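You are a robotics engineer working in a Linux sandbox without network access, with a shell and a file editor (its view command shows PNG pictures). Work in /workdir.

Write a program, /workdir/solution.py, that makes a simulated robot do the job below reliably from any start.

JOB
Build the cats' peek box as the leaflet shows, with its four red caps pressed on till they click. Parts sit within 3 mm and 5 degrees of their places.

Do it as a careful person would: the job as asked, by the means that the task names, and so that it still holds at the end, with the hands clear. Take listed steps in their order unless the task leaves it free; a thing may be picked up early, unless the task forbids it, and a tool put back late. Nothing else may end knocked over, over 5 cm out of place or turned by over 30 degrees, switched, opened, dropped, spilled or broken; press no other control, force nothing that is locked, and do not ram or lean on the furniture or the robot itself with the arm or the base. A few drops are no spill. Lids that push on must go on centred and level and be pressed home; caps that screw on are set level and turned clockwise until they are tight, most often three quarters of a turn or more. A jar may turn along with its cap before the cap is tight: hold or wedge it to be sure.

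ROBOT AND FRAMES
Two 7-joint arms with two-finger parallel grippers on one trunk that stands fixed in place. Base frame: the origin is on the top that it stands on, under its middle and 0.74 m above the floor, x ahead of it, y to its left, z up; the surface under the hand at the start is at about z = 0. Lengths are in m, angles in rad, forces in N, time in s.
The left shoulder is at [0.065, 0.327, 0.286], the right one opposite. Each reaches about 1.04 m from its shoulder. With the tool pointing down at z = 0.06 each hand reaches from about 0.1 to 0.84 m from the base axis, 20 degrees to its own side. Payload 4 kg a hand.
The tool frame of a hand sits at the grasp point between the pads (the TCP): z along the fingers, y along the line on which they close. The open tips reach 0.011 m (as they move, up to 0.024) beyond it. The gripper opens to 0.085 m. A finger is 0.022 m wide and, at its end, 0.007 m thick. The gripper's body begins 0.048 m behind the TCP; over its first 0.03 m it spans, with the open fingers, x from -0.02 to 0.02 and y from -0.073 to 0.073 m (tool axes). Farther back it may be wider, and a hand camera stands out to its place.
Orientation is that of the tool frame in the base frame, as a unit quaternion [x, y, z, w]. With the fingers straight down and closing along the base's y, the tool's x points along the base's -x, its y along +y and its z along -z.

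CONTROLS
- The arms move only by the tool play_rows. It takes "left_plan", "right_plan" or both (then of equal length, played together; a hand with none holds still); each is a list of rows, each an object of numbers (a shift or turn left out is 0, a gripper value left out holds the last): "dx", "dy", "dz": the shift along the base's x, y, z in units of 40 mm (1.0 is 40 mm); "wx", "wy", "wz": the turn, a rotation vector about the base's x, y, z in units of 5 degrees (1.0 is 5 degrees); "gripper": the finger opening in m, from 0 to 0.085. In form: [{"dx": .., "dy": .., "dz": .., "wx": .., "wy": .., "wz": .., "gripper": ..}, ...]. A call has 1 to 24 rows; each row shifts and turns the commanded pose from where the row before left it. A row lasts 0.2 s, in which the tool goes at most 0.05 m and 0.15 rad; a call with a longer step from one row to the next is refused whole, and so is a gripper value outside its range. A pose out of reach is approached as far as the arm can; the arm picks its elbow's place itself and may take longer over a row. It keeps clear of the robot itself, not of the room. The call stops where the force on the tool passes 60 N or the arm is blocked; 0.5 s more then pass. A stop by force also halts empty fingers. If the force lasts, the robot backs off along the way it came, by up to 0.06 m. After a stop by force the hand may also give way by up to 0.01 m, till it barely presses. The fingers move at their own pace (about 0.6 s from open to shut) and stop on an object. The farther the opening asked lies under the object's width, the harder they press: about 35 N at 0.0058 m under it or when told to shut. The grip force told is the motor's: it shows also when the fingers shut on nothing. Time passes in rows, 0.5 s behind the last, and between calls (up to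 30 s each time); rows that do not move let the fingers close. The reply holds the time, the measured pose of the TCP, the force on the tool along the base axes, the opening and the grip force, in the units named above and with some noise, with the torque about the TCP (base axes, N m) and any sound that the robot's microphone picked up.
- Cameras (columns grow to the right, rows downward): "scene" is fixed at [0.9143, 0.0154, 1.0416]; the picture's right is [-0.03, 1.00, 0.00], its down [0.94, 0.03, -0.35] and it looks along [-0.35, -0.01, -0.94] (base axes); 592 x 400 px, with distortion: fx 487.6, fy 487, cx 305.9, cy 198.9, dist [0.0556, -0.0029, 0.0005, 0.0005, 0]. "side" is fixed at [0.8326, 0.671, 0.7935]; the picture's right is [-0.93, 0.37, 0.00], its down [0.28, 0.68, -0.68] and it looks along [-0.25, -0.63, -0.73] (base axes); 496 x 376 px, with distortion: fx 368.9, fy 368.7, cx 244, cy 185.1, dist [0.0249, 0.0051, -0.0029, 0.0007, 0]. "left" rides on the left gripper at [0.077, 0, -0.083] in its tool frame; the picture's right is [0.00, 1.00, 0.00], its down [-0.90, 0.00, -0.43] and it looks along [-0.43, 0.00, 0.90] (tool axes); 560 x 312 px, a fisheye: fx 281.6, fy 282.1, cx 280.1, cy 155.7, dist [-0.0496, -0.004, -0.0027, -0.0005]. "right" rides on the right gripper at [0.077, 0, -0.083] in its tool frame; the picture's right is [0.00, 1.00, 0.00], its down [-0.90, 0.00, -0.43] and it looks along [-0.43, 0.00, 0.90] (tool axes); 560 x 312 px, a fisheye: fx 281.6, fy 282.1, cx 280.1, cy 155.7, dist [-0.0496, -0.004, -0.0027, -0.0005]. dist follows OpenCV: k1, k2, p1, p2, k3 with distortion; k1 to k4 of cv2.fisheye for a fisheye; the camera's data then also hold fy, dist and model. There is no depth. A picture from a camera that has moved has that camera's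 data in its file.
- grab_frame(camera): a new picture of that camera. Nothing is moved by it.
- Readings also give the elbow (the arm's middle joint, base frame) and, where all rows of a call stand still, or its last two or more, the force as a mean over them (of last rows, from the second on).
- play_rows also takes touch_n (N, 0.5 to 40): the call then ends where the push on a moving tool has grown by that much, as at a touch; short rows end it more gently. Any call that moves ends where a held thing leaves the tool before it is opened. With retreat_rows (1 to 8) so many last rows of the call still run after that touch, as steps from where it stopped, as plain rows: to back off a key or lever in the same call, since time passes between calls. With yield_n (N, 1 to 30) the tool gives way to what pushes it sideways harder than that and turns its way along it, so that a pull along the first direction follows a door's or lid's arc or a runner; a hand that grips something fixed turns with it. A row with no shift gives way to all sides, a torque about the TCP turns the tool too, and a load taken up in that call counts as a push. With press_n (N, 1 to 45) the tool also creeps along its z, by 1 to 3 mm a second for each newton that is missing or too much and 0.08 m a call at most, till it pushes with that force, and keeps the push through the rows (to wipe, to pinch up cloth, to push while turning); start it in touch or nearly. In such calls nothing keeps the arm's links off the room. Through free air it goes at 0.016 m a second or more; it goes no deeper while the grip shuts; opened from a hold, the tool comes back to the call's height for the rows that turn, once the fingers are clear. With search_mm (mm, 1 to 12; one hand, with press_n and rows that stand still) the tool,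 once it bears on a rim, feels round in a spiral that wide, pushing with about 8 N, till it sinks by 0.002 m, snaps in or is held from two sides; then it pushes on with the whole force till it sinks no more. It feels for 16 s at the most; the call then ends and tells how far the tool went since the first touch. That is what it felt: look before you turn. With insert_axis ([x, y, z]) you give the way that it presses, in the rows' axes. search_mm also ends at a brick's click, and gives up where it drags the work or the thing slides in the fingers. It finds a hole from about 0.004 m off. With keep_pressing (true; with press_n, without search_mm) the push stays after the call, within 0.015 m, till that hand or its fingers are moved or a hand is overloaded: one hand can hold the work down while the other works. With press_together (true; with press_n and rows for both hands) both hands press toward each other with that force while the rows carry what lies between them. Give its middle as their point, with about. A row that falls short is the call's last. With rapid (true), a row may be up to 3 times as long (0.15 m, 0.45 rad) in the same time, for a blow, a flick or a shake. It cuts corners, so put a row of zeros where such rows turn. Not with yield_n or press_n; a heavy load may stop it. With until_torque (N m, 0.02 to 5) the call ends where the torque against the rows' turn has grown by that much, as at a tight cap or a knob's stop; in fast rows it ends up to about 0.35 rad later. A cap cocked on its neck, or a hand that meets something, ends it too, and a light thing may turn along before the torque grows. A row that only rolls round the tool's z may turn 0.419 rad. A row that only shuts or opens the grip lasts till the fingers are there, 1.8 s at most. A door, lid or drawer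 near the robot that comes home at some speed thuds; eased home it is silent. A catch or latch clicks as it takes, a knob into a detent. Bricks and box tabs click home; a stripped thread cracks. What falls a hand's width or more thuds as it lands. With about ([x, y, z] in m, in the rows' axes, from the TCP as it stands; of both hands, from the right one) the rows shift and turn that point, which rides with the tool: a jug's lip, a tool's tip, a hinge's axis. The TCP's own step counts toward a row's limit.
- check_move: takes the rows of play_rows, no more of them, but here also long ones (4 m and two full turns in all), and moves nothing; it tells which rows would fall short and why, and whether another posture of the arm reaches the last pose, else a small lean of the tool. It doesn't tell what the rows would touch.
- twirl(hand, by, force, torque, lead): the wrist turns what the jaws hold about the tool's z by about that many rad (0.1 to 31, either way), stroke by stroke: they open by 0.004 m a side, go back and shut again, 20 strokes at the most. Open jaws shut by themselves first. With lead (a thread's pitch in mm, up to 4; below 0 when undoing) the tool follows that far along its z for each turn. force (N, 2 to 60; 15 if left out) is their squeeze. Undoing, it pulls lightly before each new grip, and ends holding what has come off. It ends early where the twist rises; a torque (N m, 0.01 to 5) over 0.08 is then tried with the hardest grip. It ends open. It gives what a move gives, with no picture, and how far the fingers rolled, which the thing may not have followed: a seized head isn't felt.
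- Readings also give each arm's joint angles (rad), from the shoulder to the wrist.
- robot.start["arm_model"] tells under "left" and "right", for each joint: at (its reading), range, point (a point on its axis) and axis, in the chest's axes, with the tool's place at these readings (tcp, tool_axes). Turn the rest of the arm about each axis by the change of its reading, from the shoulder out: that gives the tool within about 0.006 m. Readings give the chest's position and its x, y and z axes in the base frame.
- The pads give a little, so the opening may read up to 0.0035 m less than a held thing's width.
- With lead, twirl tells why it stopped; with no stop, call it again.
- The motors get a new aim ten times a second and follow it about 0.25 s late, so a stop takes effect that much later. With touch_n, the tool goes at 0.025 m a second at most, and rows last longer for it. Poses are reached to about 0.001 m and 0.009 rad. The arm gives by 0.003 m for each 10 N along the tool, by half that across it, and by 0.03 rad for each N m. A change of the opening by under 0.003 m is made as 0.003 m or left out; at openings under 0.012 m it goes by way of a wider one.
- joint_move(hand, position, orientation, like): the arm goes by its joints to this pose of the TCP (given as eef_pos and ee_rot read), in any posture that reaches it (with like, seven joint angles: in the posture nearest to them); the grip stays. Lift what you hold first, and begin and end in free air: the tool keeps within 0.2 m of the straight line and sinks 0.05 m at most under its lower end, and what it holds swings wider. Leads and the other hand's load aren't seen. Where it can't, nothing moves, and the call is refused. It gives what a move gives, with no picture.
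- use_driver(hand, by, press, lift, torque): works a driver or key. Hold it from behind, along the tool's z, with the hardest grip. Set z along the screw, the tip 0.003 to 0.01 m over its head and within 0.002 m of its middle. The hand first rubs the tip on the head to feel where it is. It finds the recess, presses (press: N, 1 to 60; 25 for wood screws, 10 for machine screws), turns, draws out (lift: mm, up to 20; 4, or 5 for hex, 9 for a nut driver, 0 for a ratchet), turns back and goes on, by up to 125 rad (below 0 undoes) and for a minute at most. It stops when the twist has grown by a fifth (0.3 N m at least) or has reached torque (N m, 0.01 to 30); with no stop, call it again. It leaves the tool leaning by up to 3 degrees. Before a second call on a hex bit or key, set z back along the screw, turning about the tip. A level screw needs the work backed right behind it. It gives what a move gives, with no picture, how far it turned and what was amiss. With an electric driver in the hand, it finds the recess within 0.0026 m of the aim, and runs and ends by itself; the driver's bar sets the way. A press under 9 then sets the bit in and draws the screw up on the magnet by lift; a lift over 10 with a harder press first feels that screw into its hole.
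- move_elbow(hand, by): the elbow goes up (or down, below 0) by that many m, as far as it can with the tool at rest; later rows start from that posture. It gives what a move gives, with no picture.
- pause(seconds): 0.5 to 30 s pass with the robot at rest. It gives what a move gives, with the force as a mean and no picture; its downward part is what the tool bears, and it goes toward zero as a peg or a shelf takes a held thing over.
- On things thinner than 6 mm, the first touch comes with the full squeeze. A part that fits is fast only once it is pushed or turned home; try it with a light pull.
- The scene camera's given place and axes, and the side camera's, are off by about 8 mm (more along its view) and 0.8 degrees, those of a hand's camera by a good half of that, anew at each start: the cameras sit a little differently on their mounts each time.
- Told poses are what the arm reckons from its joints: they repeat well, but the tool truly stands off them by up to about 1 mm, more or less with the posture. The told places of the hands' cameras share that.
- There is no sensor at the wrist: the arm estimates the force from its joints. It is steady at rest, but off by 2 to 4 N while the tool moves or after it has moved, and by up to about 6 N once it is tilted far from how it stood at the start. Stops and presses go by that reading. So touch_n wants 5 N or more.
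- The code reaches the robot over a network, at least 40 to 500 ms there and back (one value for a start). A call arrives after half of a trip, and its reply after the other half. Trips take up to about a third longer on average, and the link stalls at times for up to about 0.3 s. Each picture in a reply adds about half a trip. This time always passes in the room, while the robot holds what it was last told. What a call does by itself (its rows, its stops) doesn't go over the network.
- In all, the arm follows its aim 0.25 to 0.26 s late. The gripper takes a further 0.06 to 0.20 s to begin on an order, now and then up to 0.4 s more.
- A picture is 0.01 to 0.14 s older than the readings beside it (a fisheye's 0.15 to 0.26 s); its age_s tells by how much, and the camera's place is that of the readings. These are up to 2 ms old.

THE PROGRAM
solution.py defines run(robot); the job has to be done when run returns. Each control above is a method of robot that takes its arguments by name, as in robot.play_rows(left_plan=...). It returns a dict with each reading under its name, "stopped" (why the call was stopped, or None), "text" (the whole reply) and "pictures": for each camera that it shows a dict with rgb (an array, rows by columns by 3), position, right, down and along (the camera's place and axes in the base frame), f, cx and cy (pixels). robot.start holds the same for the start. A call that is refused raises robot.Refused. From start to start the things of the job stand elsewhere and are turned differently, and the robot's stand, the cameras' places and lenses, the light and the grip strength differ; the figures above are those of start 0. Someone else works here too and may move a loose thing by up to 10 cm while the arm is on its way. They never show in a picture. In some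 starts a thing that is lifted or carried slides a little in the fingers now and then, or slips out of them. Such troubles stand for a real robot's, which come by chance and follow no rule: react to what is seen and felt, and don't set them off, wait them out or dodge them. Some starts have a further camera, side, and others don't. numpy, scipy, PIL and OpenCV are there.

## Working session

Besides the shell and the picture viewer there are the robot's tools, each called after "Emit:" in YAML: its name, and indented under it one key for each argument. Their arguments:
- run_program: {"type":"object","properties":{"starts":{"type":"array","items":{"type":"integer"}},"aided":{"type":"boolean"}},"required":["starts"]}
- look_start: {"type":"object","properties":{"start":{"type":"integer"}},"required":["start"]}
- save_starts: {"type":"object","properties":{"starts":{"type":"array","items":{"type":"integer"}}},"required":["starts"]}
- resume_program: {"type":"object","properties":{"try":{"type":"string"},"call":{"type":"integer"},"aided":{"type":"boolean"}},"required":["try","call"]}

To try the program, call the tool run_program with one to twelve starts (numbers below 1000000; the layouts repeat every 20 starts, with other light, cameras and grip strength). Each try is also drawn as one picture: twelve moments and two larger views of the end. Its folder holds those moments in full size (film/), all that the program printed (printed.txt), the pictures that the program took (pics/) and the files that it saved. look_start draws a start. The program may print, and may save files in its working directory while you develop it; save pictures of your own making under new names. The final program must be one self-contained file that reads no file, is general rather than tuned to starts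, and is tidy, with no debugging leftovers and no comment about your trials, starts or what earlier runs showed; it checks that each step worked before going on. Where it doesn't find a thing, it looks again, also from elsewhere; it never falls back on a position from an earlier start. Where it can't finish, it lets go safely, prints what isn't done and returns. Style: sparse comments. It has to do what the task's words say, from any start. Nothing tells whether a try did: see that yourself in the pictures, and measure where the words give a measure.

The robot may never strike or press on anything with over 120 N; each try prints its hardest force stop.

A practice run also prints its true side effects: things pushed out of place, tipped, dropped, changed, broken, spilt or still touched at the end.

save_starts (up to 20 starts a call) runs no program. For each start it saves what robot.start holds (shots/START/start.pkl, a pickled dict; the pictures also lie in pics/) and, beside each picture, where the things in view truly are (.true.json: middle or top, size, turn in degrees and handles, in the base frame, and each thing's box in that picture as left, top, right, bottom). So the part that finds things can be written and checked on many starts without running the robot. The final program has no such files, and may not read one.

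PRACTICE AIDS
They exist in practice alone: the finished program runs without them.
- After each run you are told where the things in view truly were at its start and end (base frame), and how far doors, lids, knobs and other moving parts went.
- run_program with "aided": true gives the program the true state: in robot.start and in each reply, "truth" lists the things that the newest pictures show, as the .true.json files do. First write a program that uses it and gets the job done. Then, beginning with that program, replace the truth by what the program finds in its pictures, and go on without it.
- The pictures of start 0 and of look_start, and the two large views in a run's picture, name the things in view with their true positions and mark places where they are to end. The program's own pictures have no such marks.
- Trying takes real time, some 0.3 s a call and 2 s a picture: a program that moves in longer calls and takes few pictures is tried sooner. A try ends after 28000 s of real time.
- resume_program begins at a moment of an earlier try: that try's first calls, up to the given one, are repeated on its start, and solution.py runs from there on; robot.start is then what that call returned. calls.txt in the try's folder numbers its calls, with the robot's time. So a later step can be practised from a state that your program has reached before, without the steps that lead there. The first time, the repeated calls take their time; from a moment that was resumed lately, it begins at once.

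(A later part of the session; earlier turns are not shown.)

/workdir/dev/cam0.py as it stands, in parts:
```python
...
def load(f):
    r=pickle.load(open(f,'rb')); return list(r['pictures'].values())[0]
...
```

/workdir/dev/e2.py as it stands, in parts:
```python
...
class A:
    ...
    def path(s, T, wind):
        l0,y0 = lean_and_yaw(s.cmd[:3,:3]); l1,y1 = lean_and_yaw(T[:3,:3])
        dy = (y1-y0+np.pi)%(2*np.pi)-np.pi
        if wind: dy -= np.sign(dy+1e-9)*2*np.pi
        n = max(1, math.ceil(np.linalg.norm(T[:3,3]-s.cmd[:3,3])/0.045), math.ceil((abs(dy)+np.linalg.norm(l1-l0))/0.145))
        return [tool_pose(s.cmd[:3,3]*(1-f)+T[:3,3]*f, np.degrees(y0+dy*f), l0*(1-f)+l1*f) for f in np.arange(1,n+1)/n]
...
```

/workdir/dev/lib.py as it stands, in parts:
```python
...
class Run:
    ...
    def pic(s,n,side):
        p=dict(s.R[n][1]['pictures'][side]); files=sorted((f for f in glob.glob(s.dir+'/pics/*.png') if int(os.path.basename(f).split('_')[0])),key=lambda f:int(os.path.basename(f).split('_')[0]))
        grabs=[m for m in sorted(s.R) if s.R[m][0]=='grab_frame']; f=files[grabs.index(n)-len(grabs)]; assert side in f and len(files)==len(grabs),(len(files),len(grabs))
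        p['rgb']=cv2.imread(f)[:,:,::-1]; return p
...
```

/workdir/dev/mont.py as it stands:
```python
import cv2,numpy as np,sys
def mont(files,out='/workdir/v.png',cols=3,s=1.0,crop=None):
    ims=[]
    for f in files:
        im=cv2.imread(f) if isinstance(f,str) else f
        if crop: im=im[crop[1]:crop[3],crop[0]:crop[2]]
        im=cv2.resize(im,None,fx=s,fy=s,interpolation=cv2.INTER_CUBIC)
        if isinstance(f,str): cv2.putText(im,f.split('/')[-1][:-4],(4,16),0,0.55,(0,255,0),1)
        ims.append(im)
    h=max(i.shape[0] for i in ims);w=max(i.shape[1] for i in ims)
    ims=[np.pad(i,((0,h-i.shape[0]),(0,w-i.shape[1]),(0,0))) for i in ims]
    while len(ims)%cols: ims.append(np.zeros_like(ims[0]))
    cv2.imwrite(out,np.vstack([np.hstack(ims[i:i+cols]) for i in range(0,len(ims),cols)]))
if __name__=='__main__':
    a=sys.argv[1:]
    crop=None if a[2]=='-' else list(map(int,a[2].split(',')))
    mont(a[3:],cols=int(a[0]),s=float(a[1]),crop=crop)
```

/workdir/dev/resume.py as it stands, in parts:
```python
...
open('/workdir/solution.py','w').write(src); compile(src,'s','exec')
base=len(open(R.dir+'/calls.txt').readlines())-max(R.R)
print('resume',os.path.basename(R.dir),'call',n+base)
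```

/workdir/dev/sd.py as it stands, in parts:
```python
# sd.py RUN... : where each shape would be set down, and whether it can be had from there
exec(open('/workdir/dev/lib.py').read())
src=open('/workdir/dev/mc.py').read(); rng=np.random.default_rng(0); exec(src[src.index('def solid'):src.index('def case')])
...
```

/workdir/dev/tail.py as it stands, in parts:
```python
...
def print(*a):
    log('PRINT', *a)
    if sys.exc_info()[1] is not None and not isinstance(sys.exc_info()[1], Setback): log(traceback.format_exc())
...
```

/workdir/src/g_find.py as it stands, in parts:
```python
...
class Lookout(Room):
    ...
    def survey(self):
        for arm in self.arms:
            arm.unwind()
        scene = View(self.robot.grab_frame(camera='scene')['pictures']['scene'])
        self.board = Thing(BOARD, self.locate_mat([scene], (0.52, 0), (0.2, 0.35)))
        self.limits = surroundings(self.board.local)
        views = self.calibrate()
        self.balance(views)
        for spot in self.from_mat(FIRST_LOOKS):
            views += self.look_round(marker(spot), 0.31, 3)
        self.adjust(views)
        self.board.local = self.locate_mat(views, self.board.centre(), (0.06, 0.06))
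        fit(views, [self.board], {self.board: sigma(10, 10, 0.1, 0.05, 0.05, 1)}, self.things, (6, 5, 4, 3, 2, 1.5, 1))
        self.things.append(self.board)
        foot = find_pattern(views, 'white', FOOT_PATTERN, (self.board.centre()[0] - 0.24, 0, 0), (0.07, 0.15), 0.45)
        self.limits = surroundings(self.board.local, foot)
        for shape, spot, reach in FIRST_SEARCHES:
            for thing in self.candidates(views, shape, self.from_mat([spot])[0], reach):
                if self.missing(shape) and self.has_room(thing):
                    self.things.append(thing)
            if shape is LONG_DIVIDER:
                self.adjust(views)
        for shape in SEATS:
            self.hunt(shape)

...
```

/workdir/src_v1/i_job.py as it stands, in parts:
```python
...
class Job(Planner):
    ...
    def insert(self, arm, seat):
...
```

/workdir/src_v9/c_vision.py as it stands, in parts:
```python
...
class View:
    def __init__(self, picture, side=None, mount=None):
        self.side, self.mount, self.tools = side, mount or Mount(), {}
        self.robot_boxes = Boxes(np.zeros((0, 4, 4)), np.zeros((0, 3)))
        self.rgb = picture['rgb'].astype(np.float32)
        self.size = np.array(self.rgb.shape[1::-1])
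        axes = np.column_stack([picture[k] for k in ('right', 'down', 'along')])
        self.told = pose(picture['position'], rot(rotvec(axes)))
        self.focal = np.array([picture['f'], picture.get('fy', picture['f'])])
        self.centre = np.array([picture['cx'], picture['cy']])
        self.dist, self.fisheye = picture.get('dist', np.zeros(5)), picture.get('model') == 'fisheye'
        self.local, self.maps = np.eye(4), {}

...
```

View /workdir/runs/045_start387/film.png

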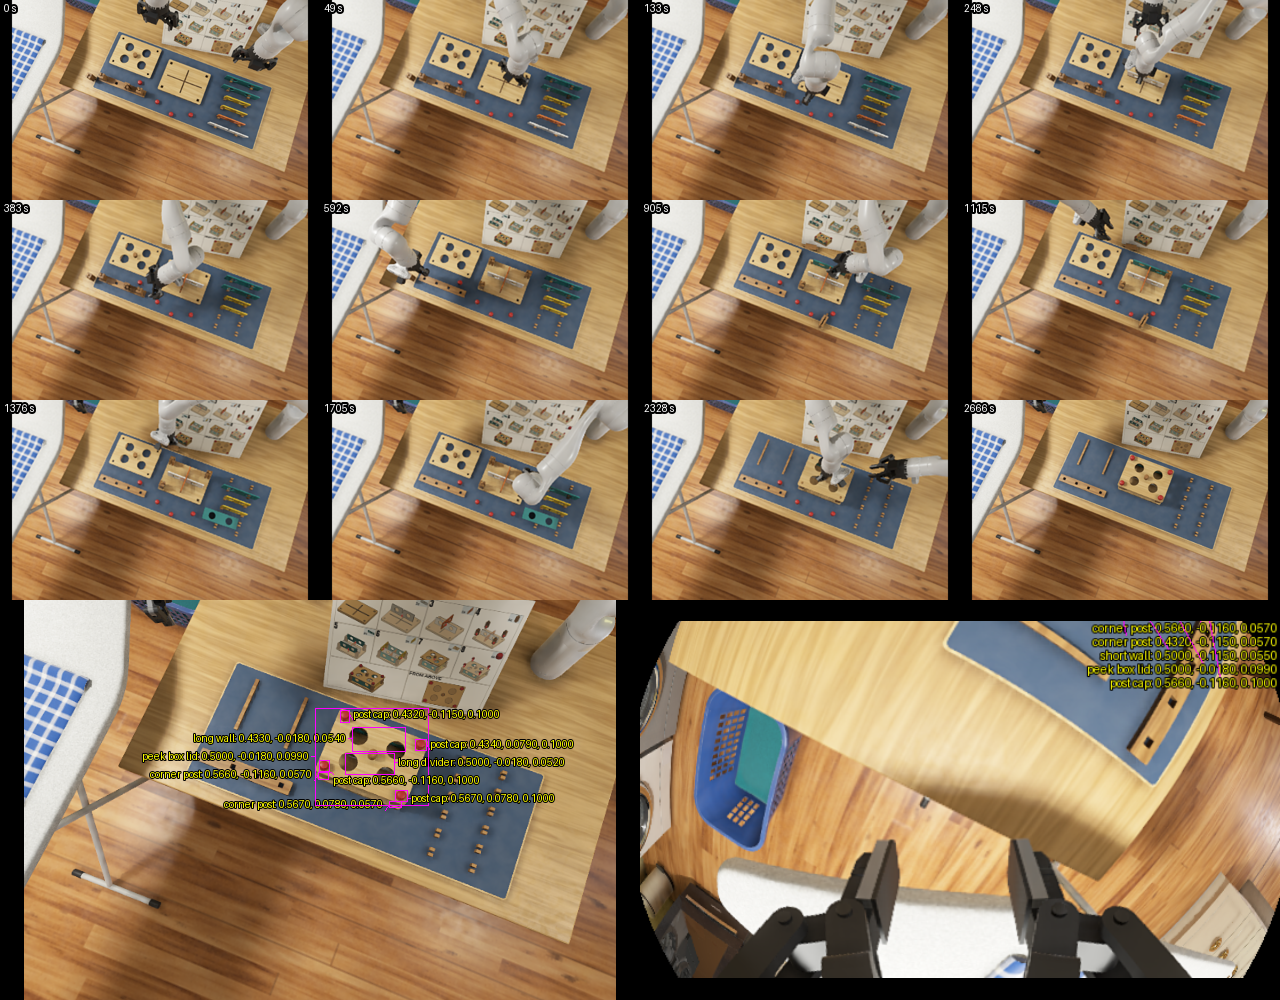

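```bash
cd /workdir && cat > dev/pics.py <<'E'
# pics.py RUN t0 t1 [cols] : the program's pictures between two robot times (no dev log needed)
import sys,glob,os,cv2,json,numpy as np
sys.path.insert(0,'/workdir/dev')
from mont import mont
d=glob.glob(f'/workdir/runs/{sys.argv[1]}*')[0]
grabs=[(int(l.split()[0]),float(l.split()[1])) for l in open(d+'/calls.txt') if 'grab_frame' in l]
files=sorted((f for f in glob.glob(d+'/pics/*.png') if int(os.path.basename(f).split('_')[0])),key=lambda f:int(os.path.basename(f).split('_')[0]))
ims=[]
for (n,t),f in zip(grabs,files):
    if float(sys.argv[2])<=t<=float(sys.argv[3]):
        im=cv2.imread(f); cv2.putText(im,f'{n} {t:.0f}s {os.path.basename(f)[:-4]}',(4,18),0,0.6,(0,255,0),2); ims.append(im)
        j=json.load(open(f[:-4]+'.json')); print(n,t,os.path.basename(f),np.round(j['position'],3),np.round(j['along'],2))
mont(ims[:24],cols=int(sys.argv[4]) if len(sys.argv)>4 else 4)
E
python dev/pics.py 045_start387 580 910 | head -70
```

```text
283 580.2 325_right.png [0.507 0.08  0.212] [-0.44 -0.01 -0.9 ]
289 594.4 332_right.png [ 0.732 -0.472  0.198] [-0.43  0.05 -0.9 ]
297 609.6 340_right.png [0.567 0.003 0.193] [-0.    0.42 -0.91]
301 619.2 344_left.png [0.608 0.318 0.241] [-0.14 -0.81 -0.57]
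303 622.1 346_right.png [0.566 0.005 0.185] [-0.    0.42 -0.91]
304 622.5 347_left.png [0.608 0.318 0.241] [-0.14 -0.81 -0.57]
308 629.2 352_right.png [0.566 0.005 0.174] [ 0.    0.42 -0.91]
309 629.6 353_left.png [0.608 0.318 0.241] [-0.14 -0.81 -0.57]
311 632.0 355_right.png [0.566 0.005 0.183] [ 0.    0.42 -0.91]
312 632.4 356_left.png [0.608 0.318 0.241] [-0.14 -0.81 -0.57]
315 637.4 359_right.png [0.566 0.004 0.169] [ 0.    0.42 -0.91]
316 637.8 360_left.png [0.608 0.318 0.241] [-0.14 -0.81 -0.57]
318 640.6 362_right.png [0.566 0.003 0.164] [ 0.01  0.43 -0.9 ]
319 641.0 363_left.png [0.608 0.318 0.241] [-0.14 -0.81 -0.57]
322 645.8 366_left.png [0.608 0.318 0.241] [-0.14 -0.81 -0.57]
323 646.2 367_right.png [0.566 0.004 0.212] [ 0.01  0.43 -0.9 ]
326 651.6 370_left.png [0.594 0.256 0.204] [-0.65 -0.   -0.76]
333 668.8 378_left.png [0.322 0.207 0.205] [ 0.61  0.23 -0.76]
337 680.3 382_left.png [0.404 0.362 0.208] [-0.01 -0.43 -0.9 ]
345 695.5 391_left.png [ 0.436 -0.126  0.263] [-0.01  0.43 -0.9 ]
349 704.0 395_right.png [ 0.632 -0.187  0.193] [-0.72  0.61 -0.33]
351 707.1 397_left.png [ 0.433 -0.126  0.254] [-0.    0.43 -0.9 ]
352 707.5 398_right.png [ 0.632 -0.187  0.193] [-0.72  0.61 -0.33]
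356 714.2 402_left.png [ 0.433 -0.125  0.238] [-0.    0.43 -0.9 ]
357 714.6 403_right.png [ 0.632 -0.187  0.193] [-0.72  0.61 -0.33]
361 721.1 407_left.png [ 0.433 -0.126  0.224] [-0.    0.44 -0.9 ]
362 721.5 408_right.png [ 0.632 -0.187  0.193] [-0.72  0.61 -0.33]
364 724.2 410_left.png [ 0.434 -0.125  0.236] [-0.01  0.43 -0.9 ]
365 724.7 411_right.png [ 0.632 -0.187  0.193] [-0.72  0.61 -0.33]
368 731.2 415_left.png [ 0.432 -0.122  0.227] [-0.    0.42 -0.91]
369 731.7 416_right.png [ 0.632 -0.187  0.193] [-0.72  0.61 -0.33]
371 735.9 418_left.png [ 0.432 -0.121  0.237] [-0.    0.41 -0.91]
372 736.3 419_right.png [ 0.632 -0.187  0.193] [-0.72  0.61 -0.33]
375 742.6 422_left.png [ 0.432 -0.12   0.227] [ 0.    0.39 -0.92]
376 743.1 423_right.png [ 0.632 -0.187  0.193] [-0.72  0.61 -0.33]
378 747.8 425_left.png [ 0.432 -0.12   0.212] [-0.    0.4  -0.92]
379 748.2 426_right.png [ 0.632 -0.187  0.193] [-0.72  0.61 -0.33]
381 753.0 428_left.png [ 0.433 -0.12   0.198] [-0.    0.39 -0.92]
382 753.5 429_right.png [ 0.632 -0.187  0.193] [-0.72  0.61 -0.33]
384 758.2 431_left.png [ 0.432 -0.12   0.185] [ 0.    0.39 -0.92]
385 758.6 432_right.png [ 0.632 -0.187  0.193] [-0.72  0.61 -0.33]
387 763.1 434_left.png [ 0.434 -0.12   0.176] [-0.    0.39 -0.92]
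388 763.5 435_right.png [ 0.632 -0.187  0.193] [-0.72  0.61 -0.33]
391 769.4 438_left.png [ 0.434 -0.117  0.226] [-0.    0.39 -0.92]
392 769.8 439_right.png [ 0.632 -0.187  0.193] [-0.72  0.61 -0.33]
395 775.7 443_left.png [ 0.523 -0.061  0.296] [-0.09  0.16 -0.98]
398 781.9 446_left.png [0.587 0.133 0.236] [-0.33 -0.56 -0.76]
401 785.4 449_right.png [ 0.669 -0.161  0.185] [-0.63  0.53 -0.57]
408 802.3 456_right.png [ 0.364 -0.006  0.266] [ 0.32 -0.28 -0.9 ]
411 812.9 460_right.png [0.444 0.18  0.166] [ 0.63 -0.53 -0.57]
415 822.4 464_right.png [ 0.645 -0.059  0.166] [-0.42  0.71 -0.56]
418 827.1 467_right.png [ 0.487 -0.059  0.167] [ 0.41  0.72 -0.57]
421 834.5 470_right.png [ 0.368 -0.223  0.204] [ 0.33  0.56 -0.76]
424 839.6 473_right.png [ 0.552 -0.218  0.167] [-0.63  0.53 -0.56]
427 844.7 476_right.png [ 0.551 -0.014  0.167] [-0.63 -0.53 -0.56]
430 851.5 479_right.png [ 0.535 -0.077  0.265] [-0.41 -0.14 -0.9 ]
433 857.7 483_right.png [ 0.401 -0.281  0.229] [ 0.11  0.64 -0.76]
437 867.0 487_right.png [0.401 0.051 0.229] [ 0.11 -0.64 -0.76]
440 872.0 490_right.png [ 0.263 -0.116  0.228] [ 0.65  0.01 -0.76]
443 884.3 493_right.png [ 0.408 -0.075  0.286] [ 0.09 -0.15 -0.98]
447 893.9 497_right.png [ 0.395 -0.327  0.178] [ 0.14  0.81 -0.57]
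450 898.6 500_right.png [ 0.594 -0.253  0.178] [-0.63  0.54 -0.56]
453 904.9 504_right.png [0.468 0.097 0.178] [-0.15 -0.81 -0.57]
```

View /workdir/v.png

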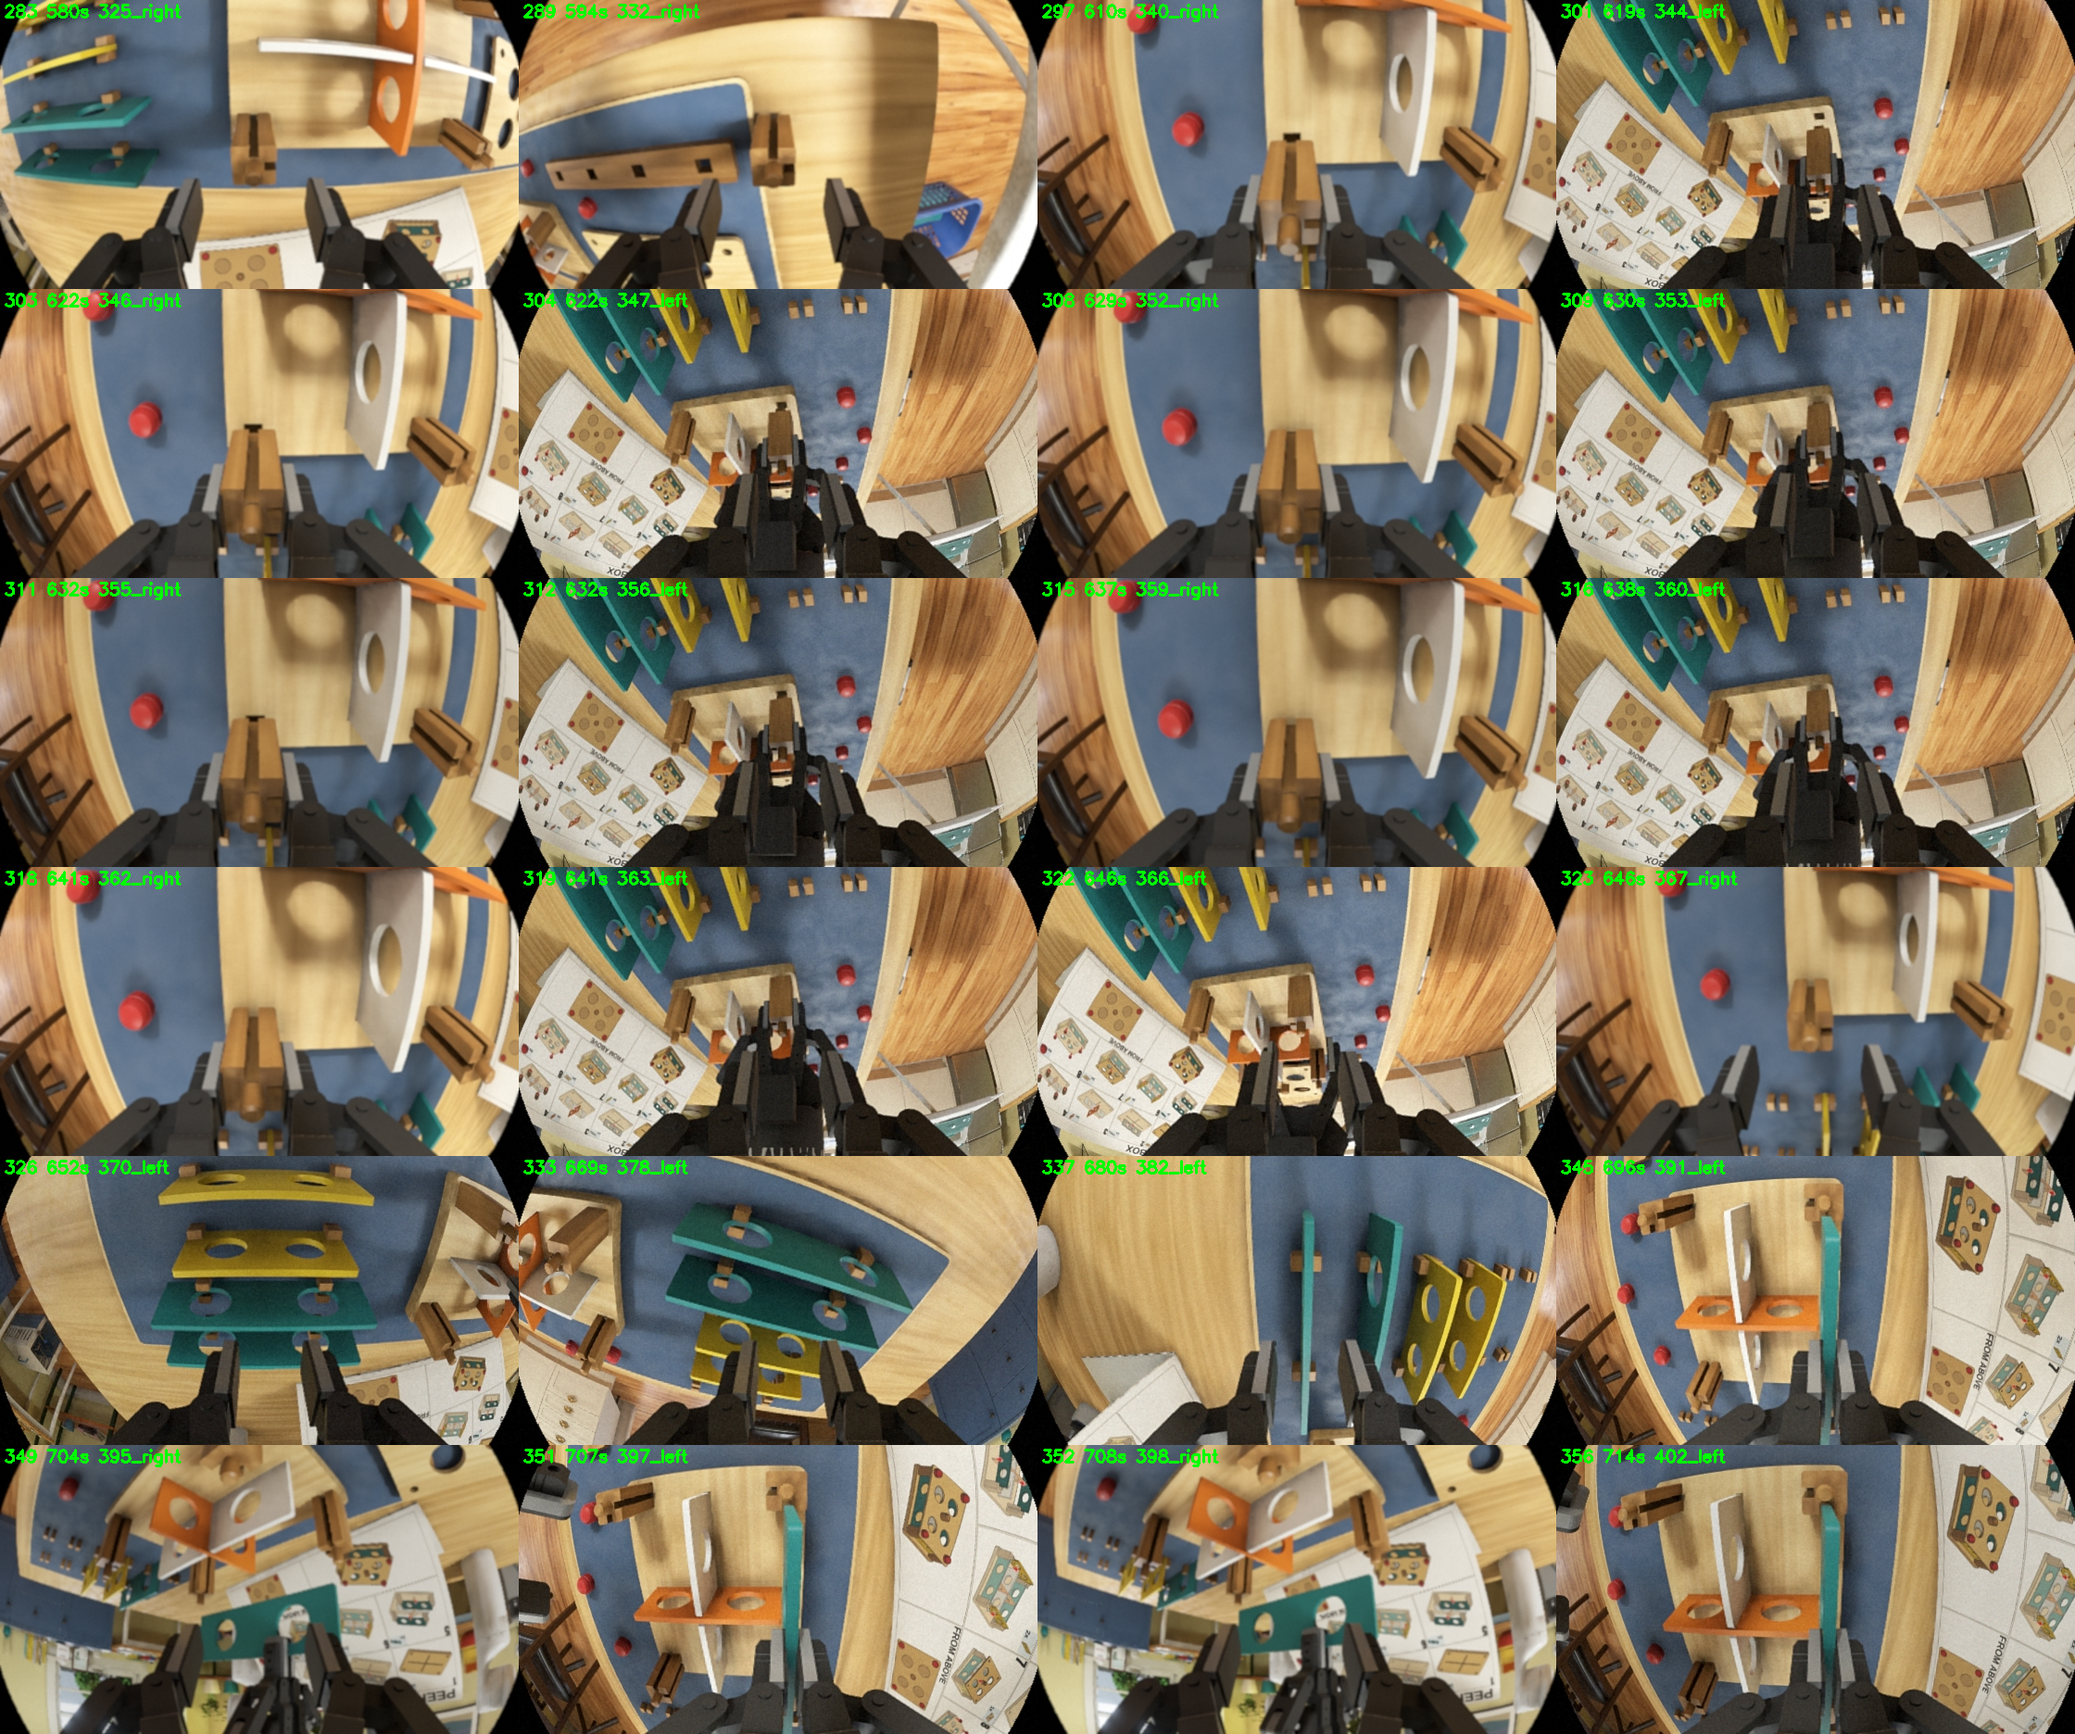

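```bash
cd /workdir && python dev/pics.py 045_start387 720 830 >/dev/null; sed -n 388,416p runs/045_start387/calls.txt | tr '\n' ';'
```

```text
388 763.5 s grab_frame;389 767.3 s play_rows;390 769.1 s play_rows;391 769.4 s grab_frame;392 769.8 s grab_frame;393 772.4 s check_move;394 775.4 s play_rows;395 775.7 s grab_frame;396 776.3 s check_move;397 781.6 s play_rows;398 781.9 s grab_frame;399 782.5 s check_move;400 785.1 s play_rows;401 785.4 s grab_frame;402 786.1 s check_move;403 791.8 s play_rows;404 794.0 s play_rows;405 794.2 s check_move;406 799.8 s play_rows;407 802.0 s play_rows;408 802.3 s grab_frame;409 808.8 s check_move;410 812.6 s play_rows;411 812.9 s grab_frame;412 813.5 s check_move;413 819.2 s play_rows;414 822.2 s play_rows;415 822.4 s grab_frame;416 823.1 s check_move;
```

View /workdir/v.png

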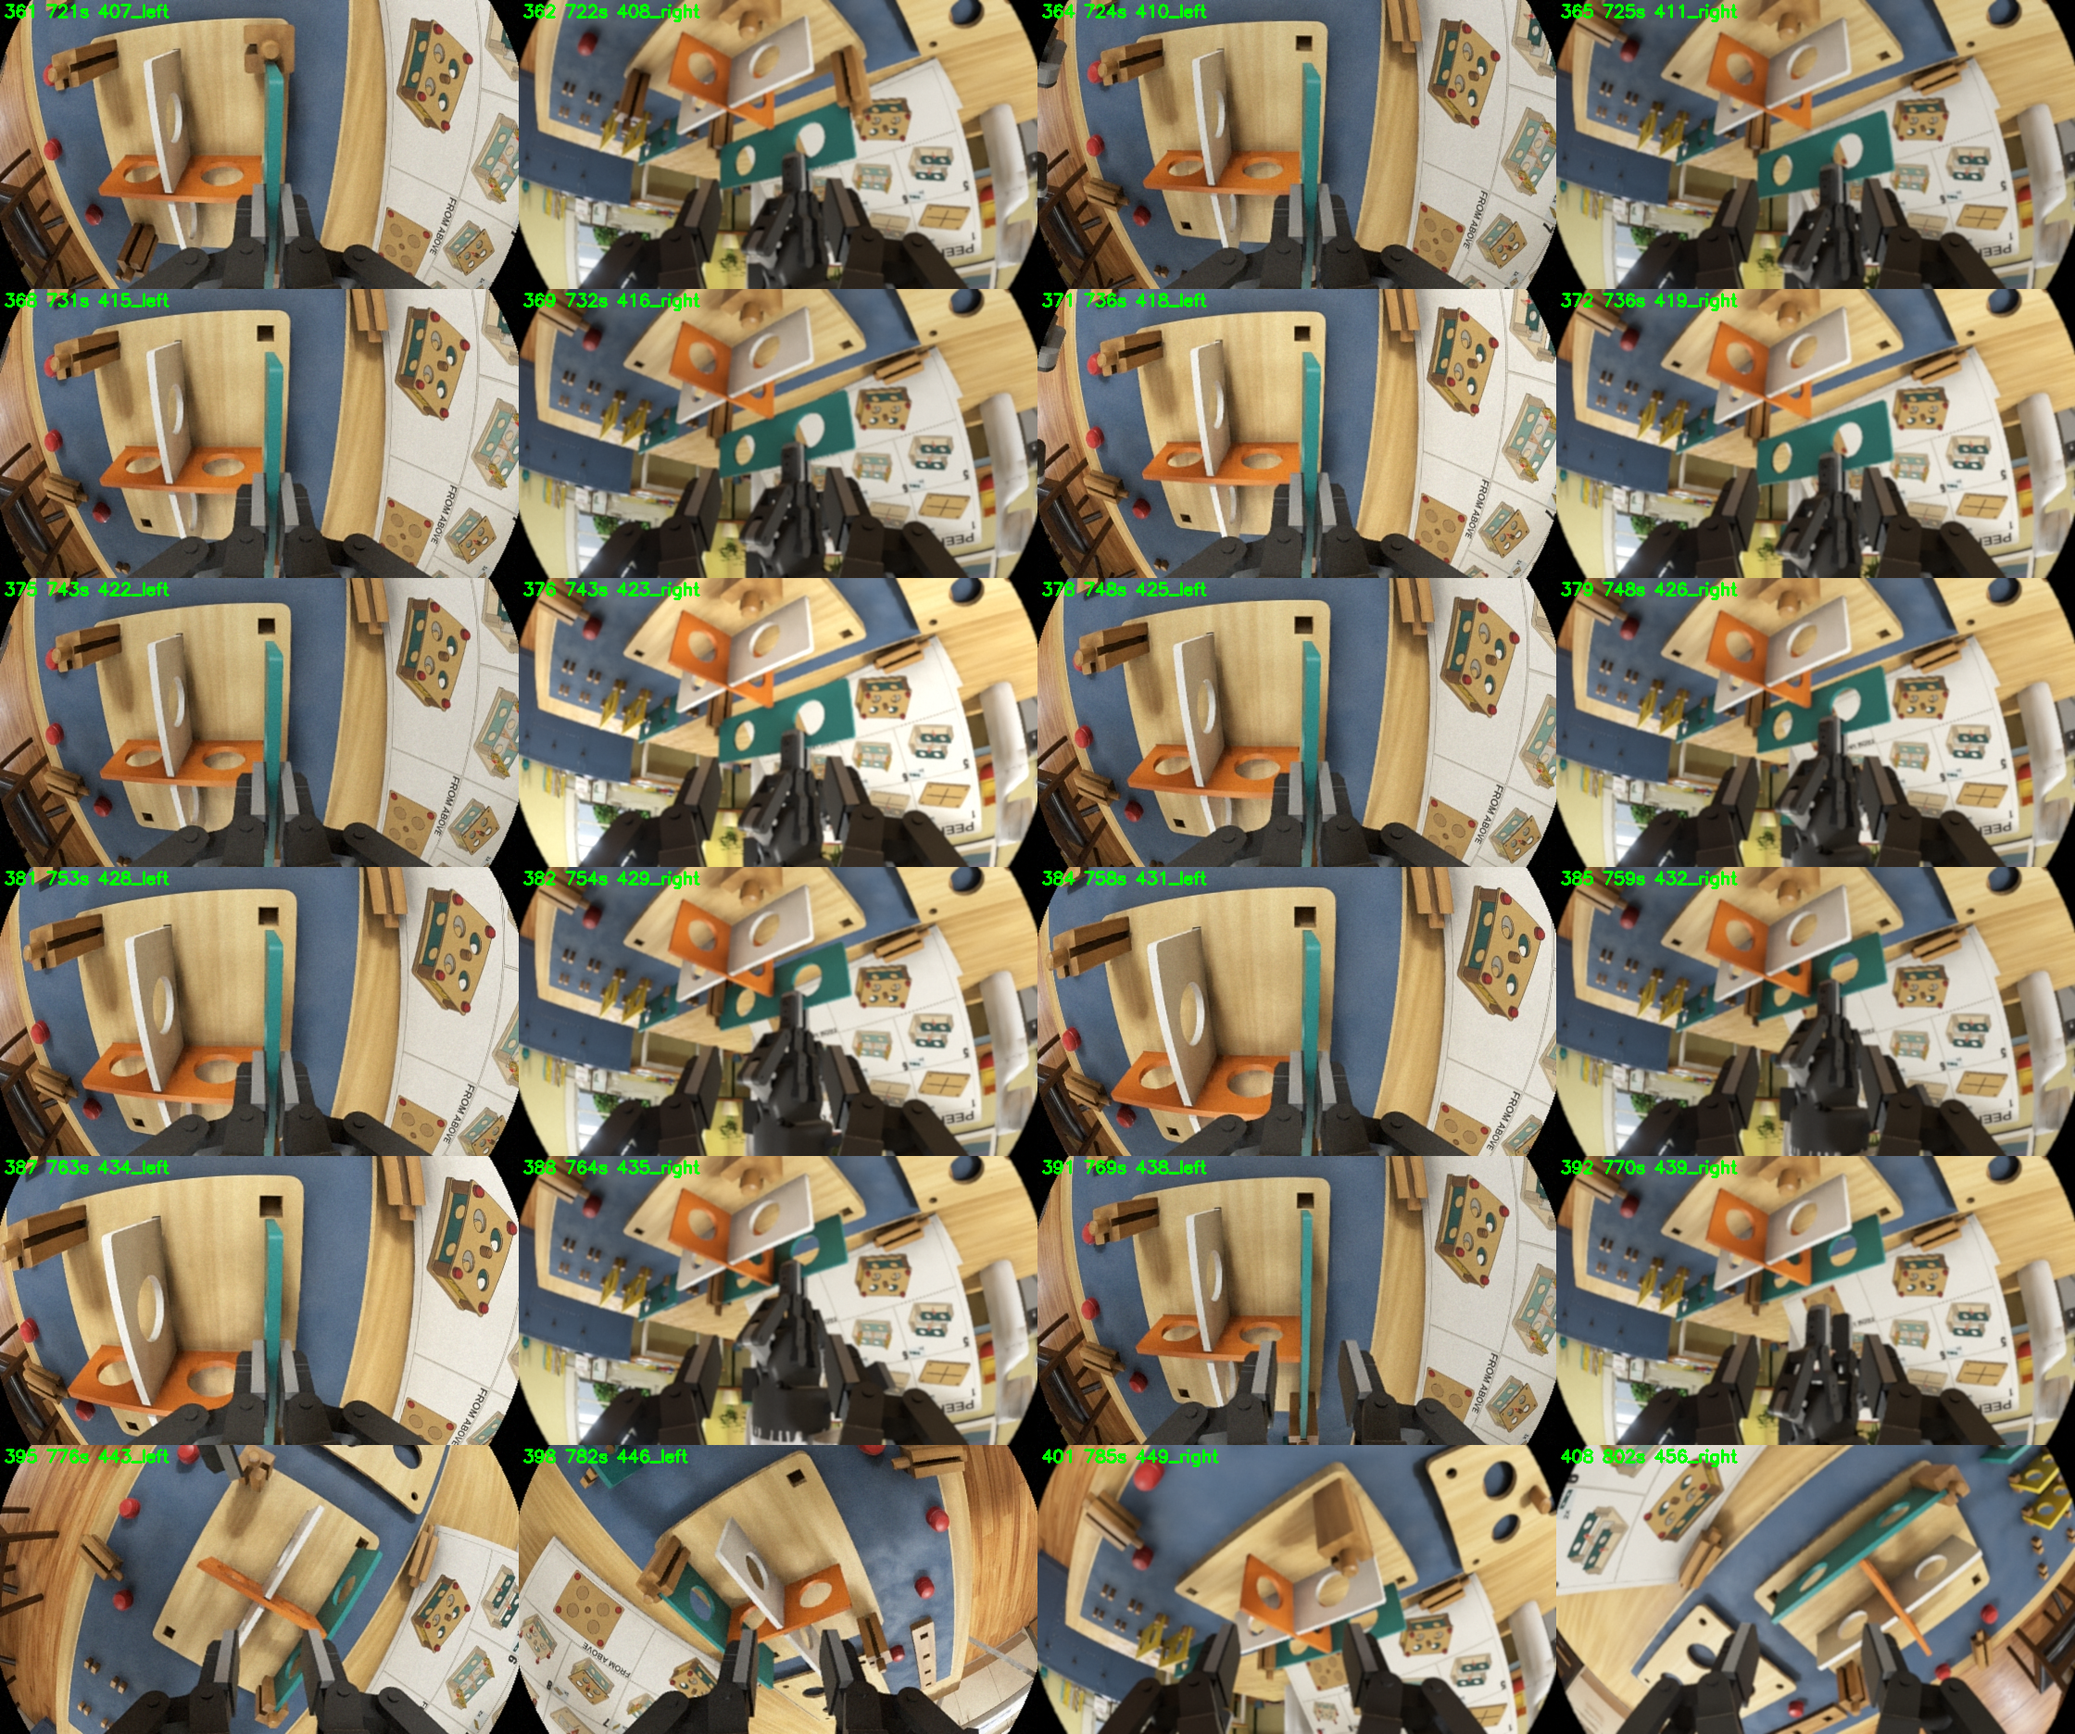

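View /workdir/runs/045_start389/film.png

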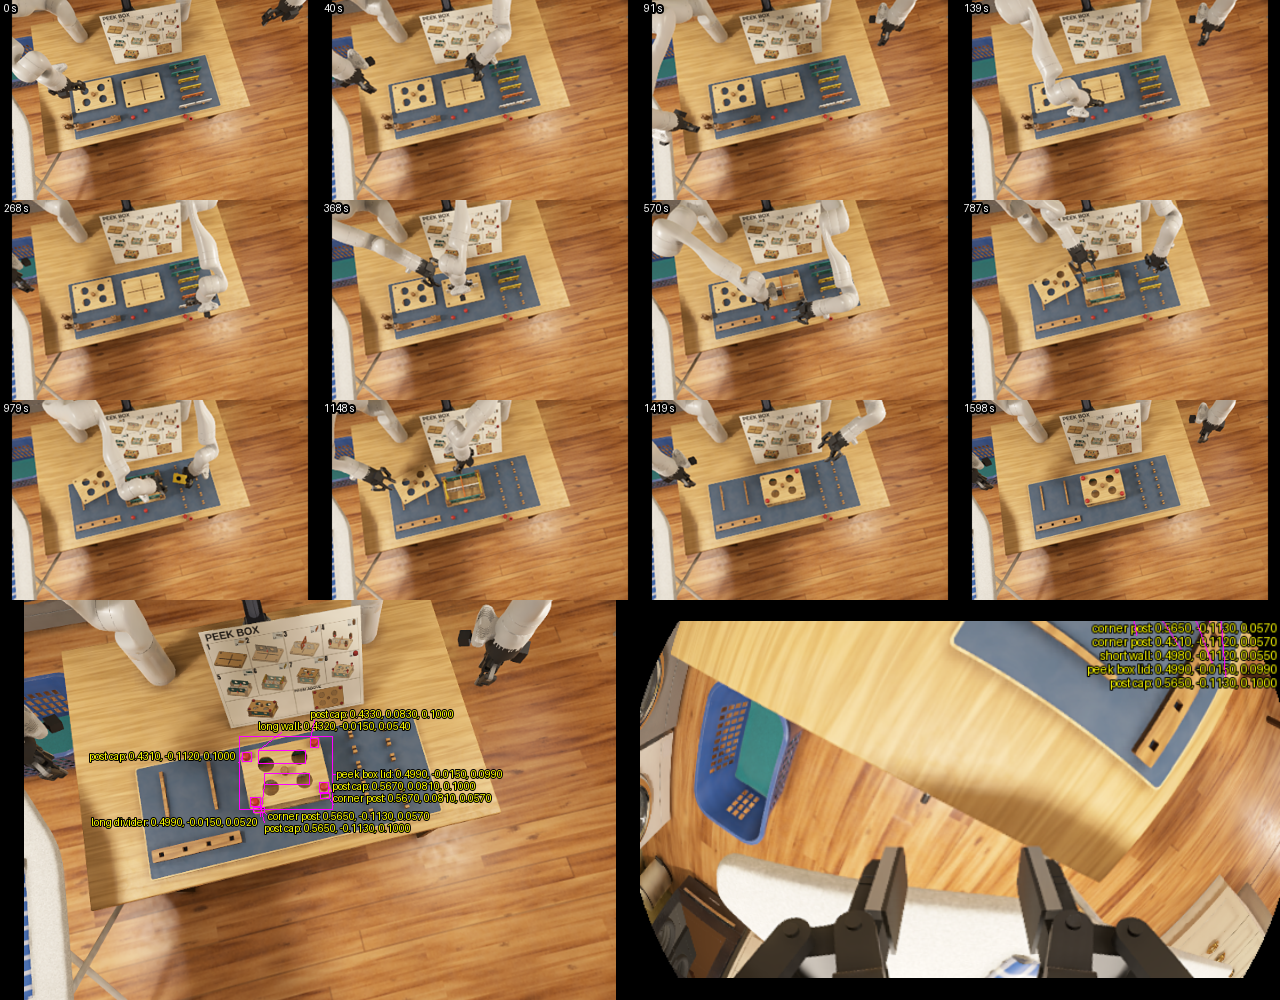

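View /workdir/runs/045_start388/film.png

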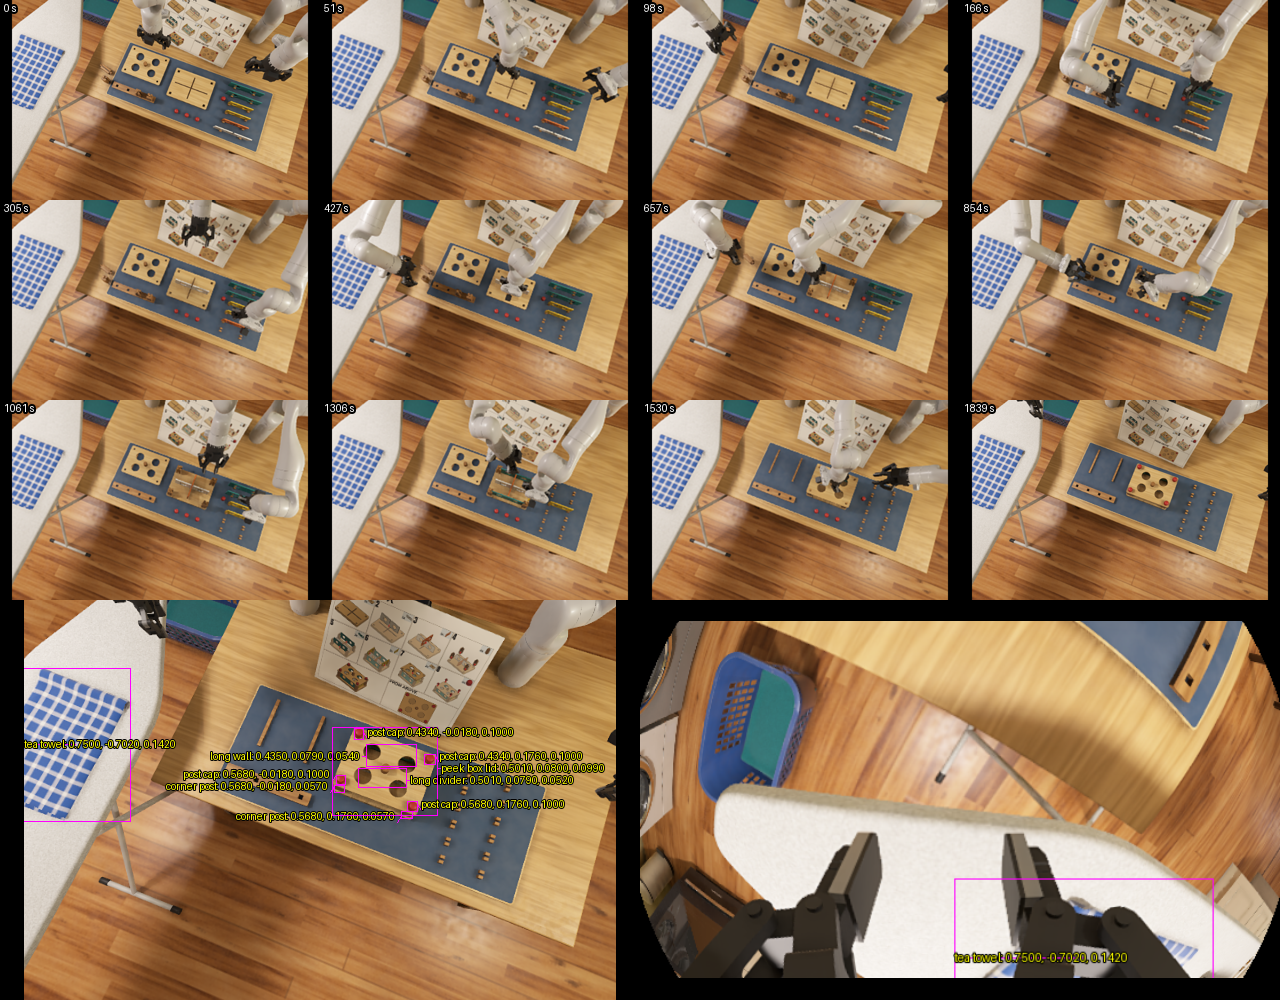

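View /workdir/runs/045_start384/film.png

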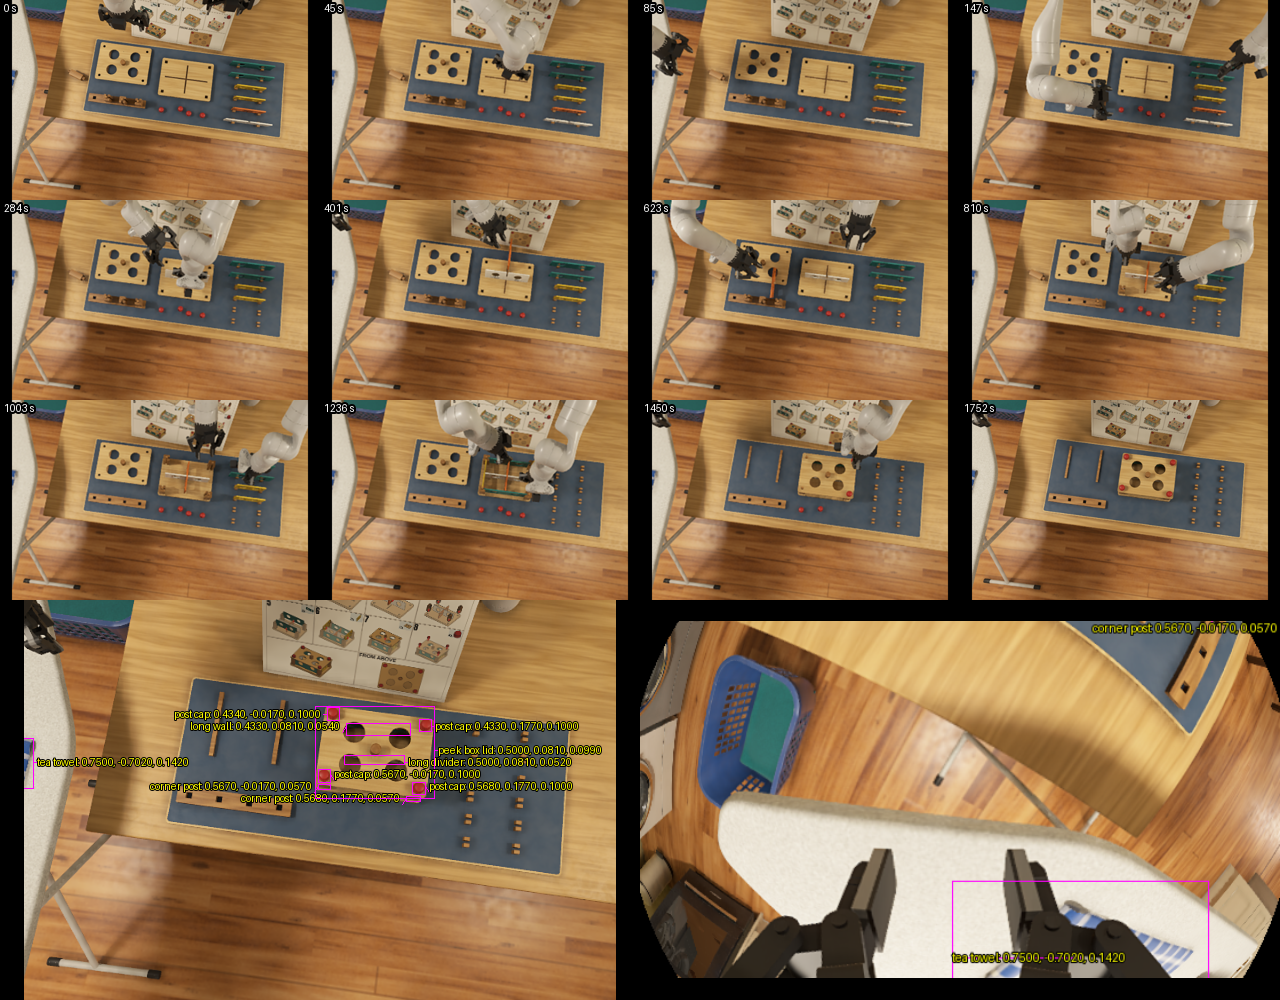

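```bash
cd /workdir; python - <<'E'
import glob,os,cv2,numpy as np
rows=[]
for run,t0,t1,n in (('045_start383',150,300,12),('045_start380',215,330,12),('045_start389',835,960,12)):
    d=f'/workdir/runs/{run}'
    grabs=[(int(l.split()[0]),float(l.split()[1])) for l in open(d+'/calls.txt') if 'grab_frame' in l]
    files=sorted((f for f in glob.glob(d+'/pics/*.png') if int(os.path.basename(f).split('_')[0])),key=lambda f:int(os.path.basename(f).split('_')[0]))
    sel=[(t,f) for (k,t),f in zip(grabs,files) if t0<=t<=t1]; print(run,len(sel),[round(t) for t,f in sel])
    ims=[]
    for i in np.linspace(0,len(sel)-1,n).round().astype(int):
        t,f=sel[i]; im=cv2.resize(cv2.imread(f),(336,187)); cv2.putText(im,f'{run[-3:]} {t:.0f}s',(4,16),0,0.55,(0,255,0),2); ims.append(im)
    rows+=[np.hstack(ims[:6]),np.hstack(ims[6:])]
cv2.imwrite('v.png',np.vstack(rows))
E
```

```text
045_start383 15 [153, 159, 193, 198, 202, 208, 216, 226, 234, 240, 254, 258, 275, 286, 293]
045_start380 17 [216, 216, 230, 230, 234, 243, 249, 259, 264, 269, 272, 277, 298, 305, 312, 319, 324]
045_start389 25 [837, 837, 844, 844, 851, 851, 854, 855, 858, 858, 862, 862, 866, 866, 870, 870, 884, 900, 904, 909, 918, 924, 929, 941, 952]
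```

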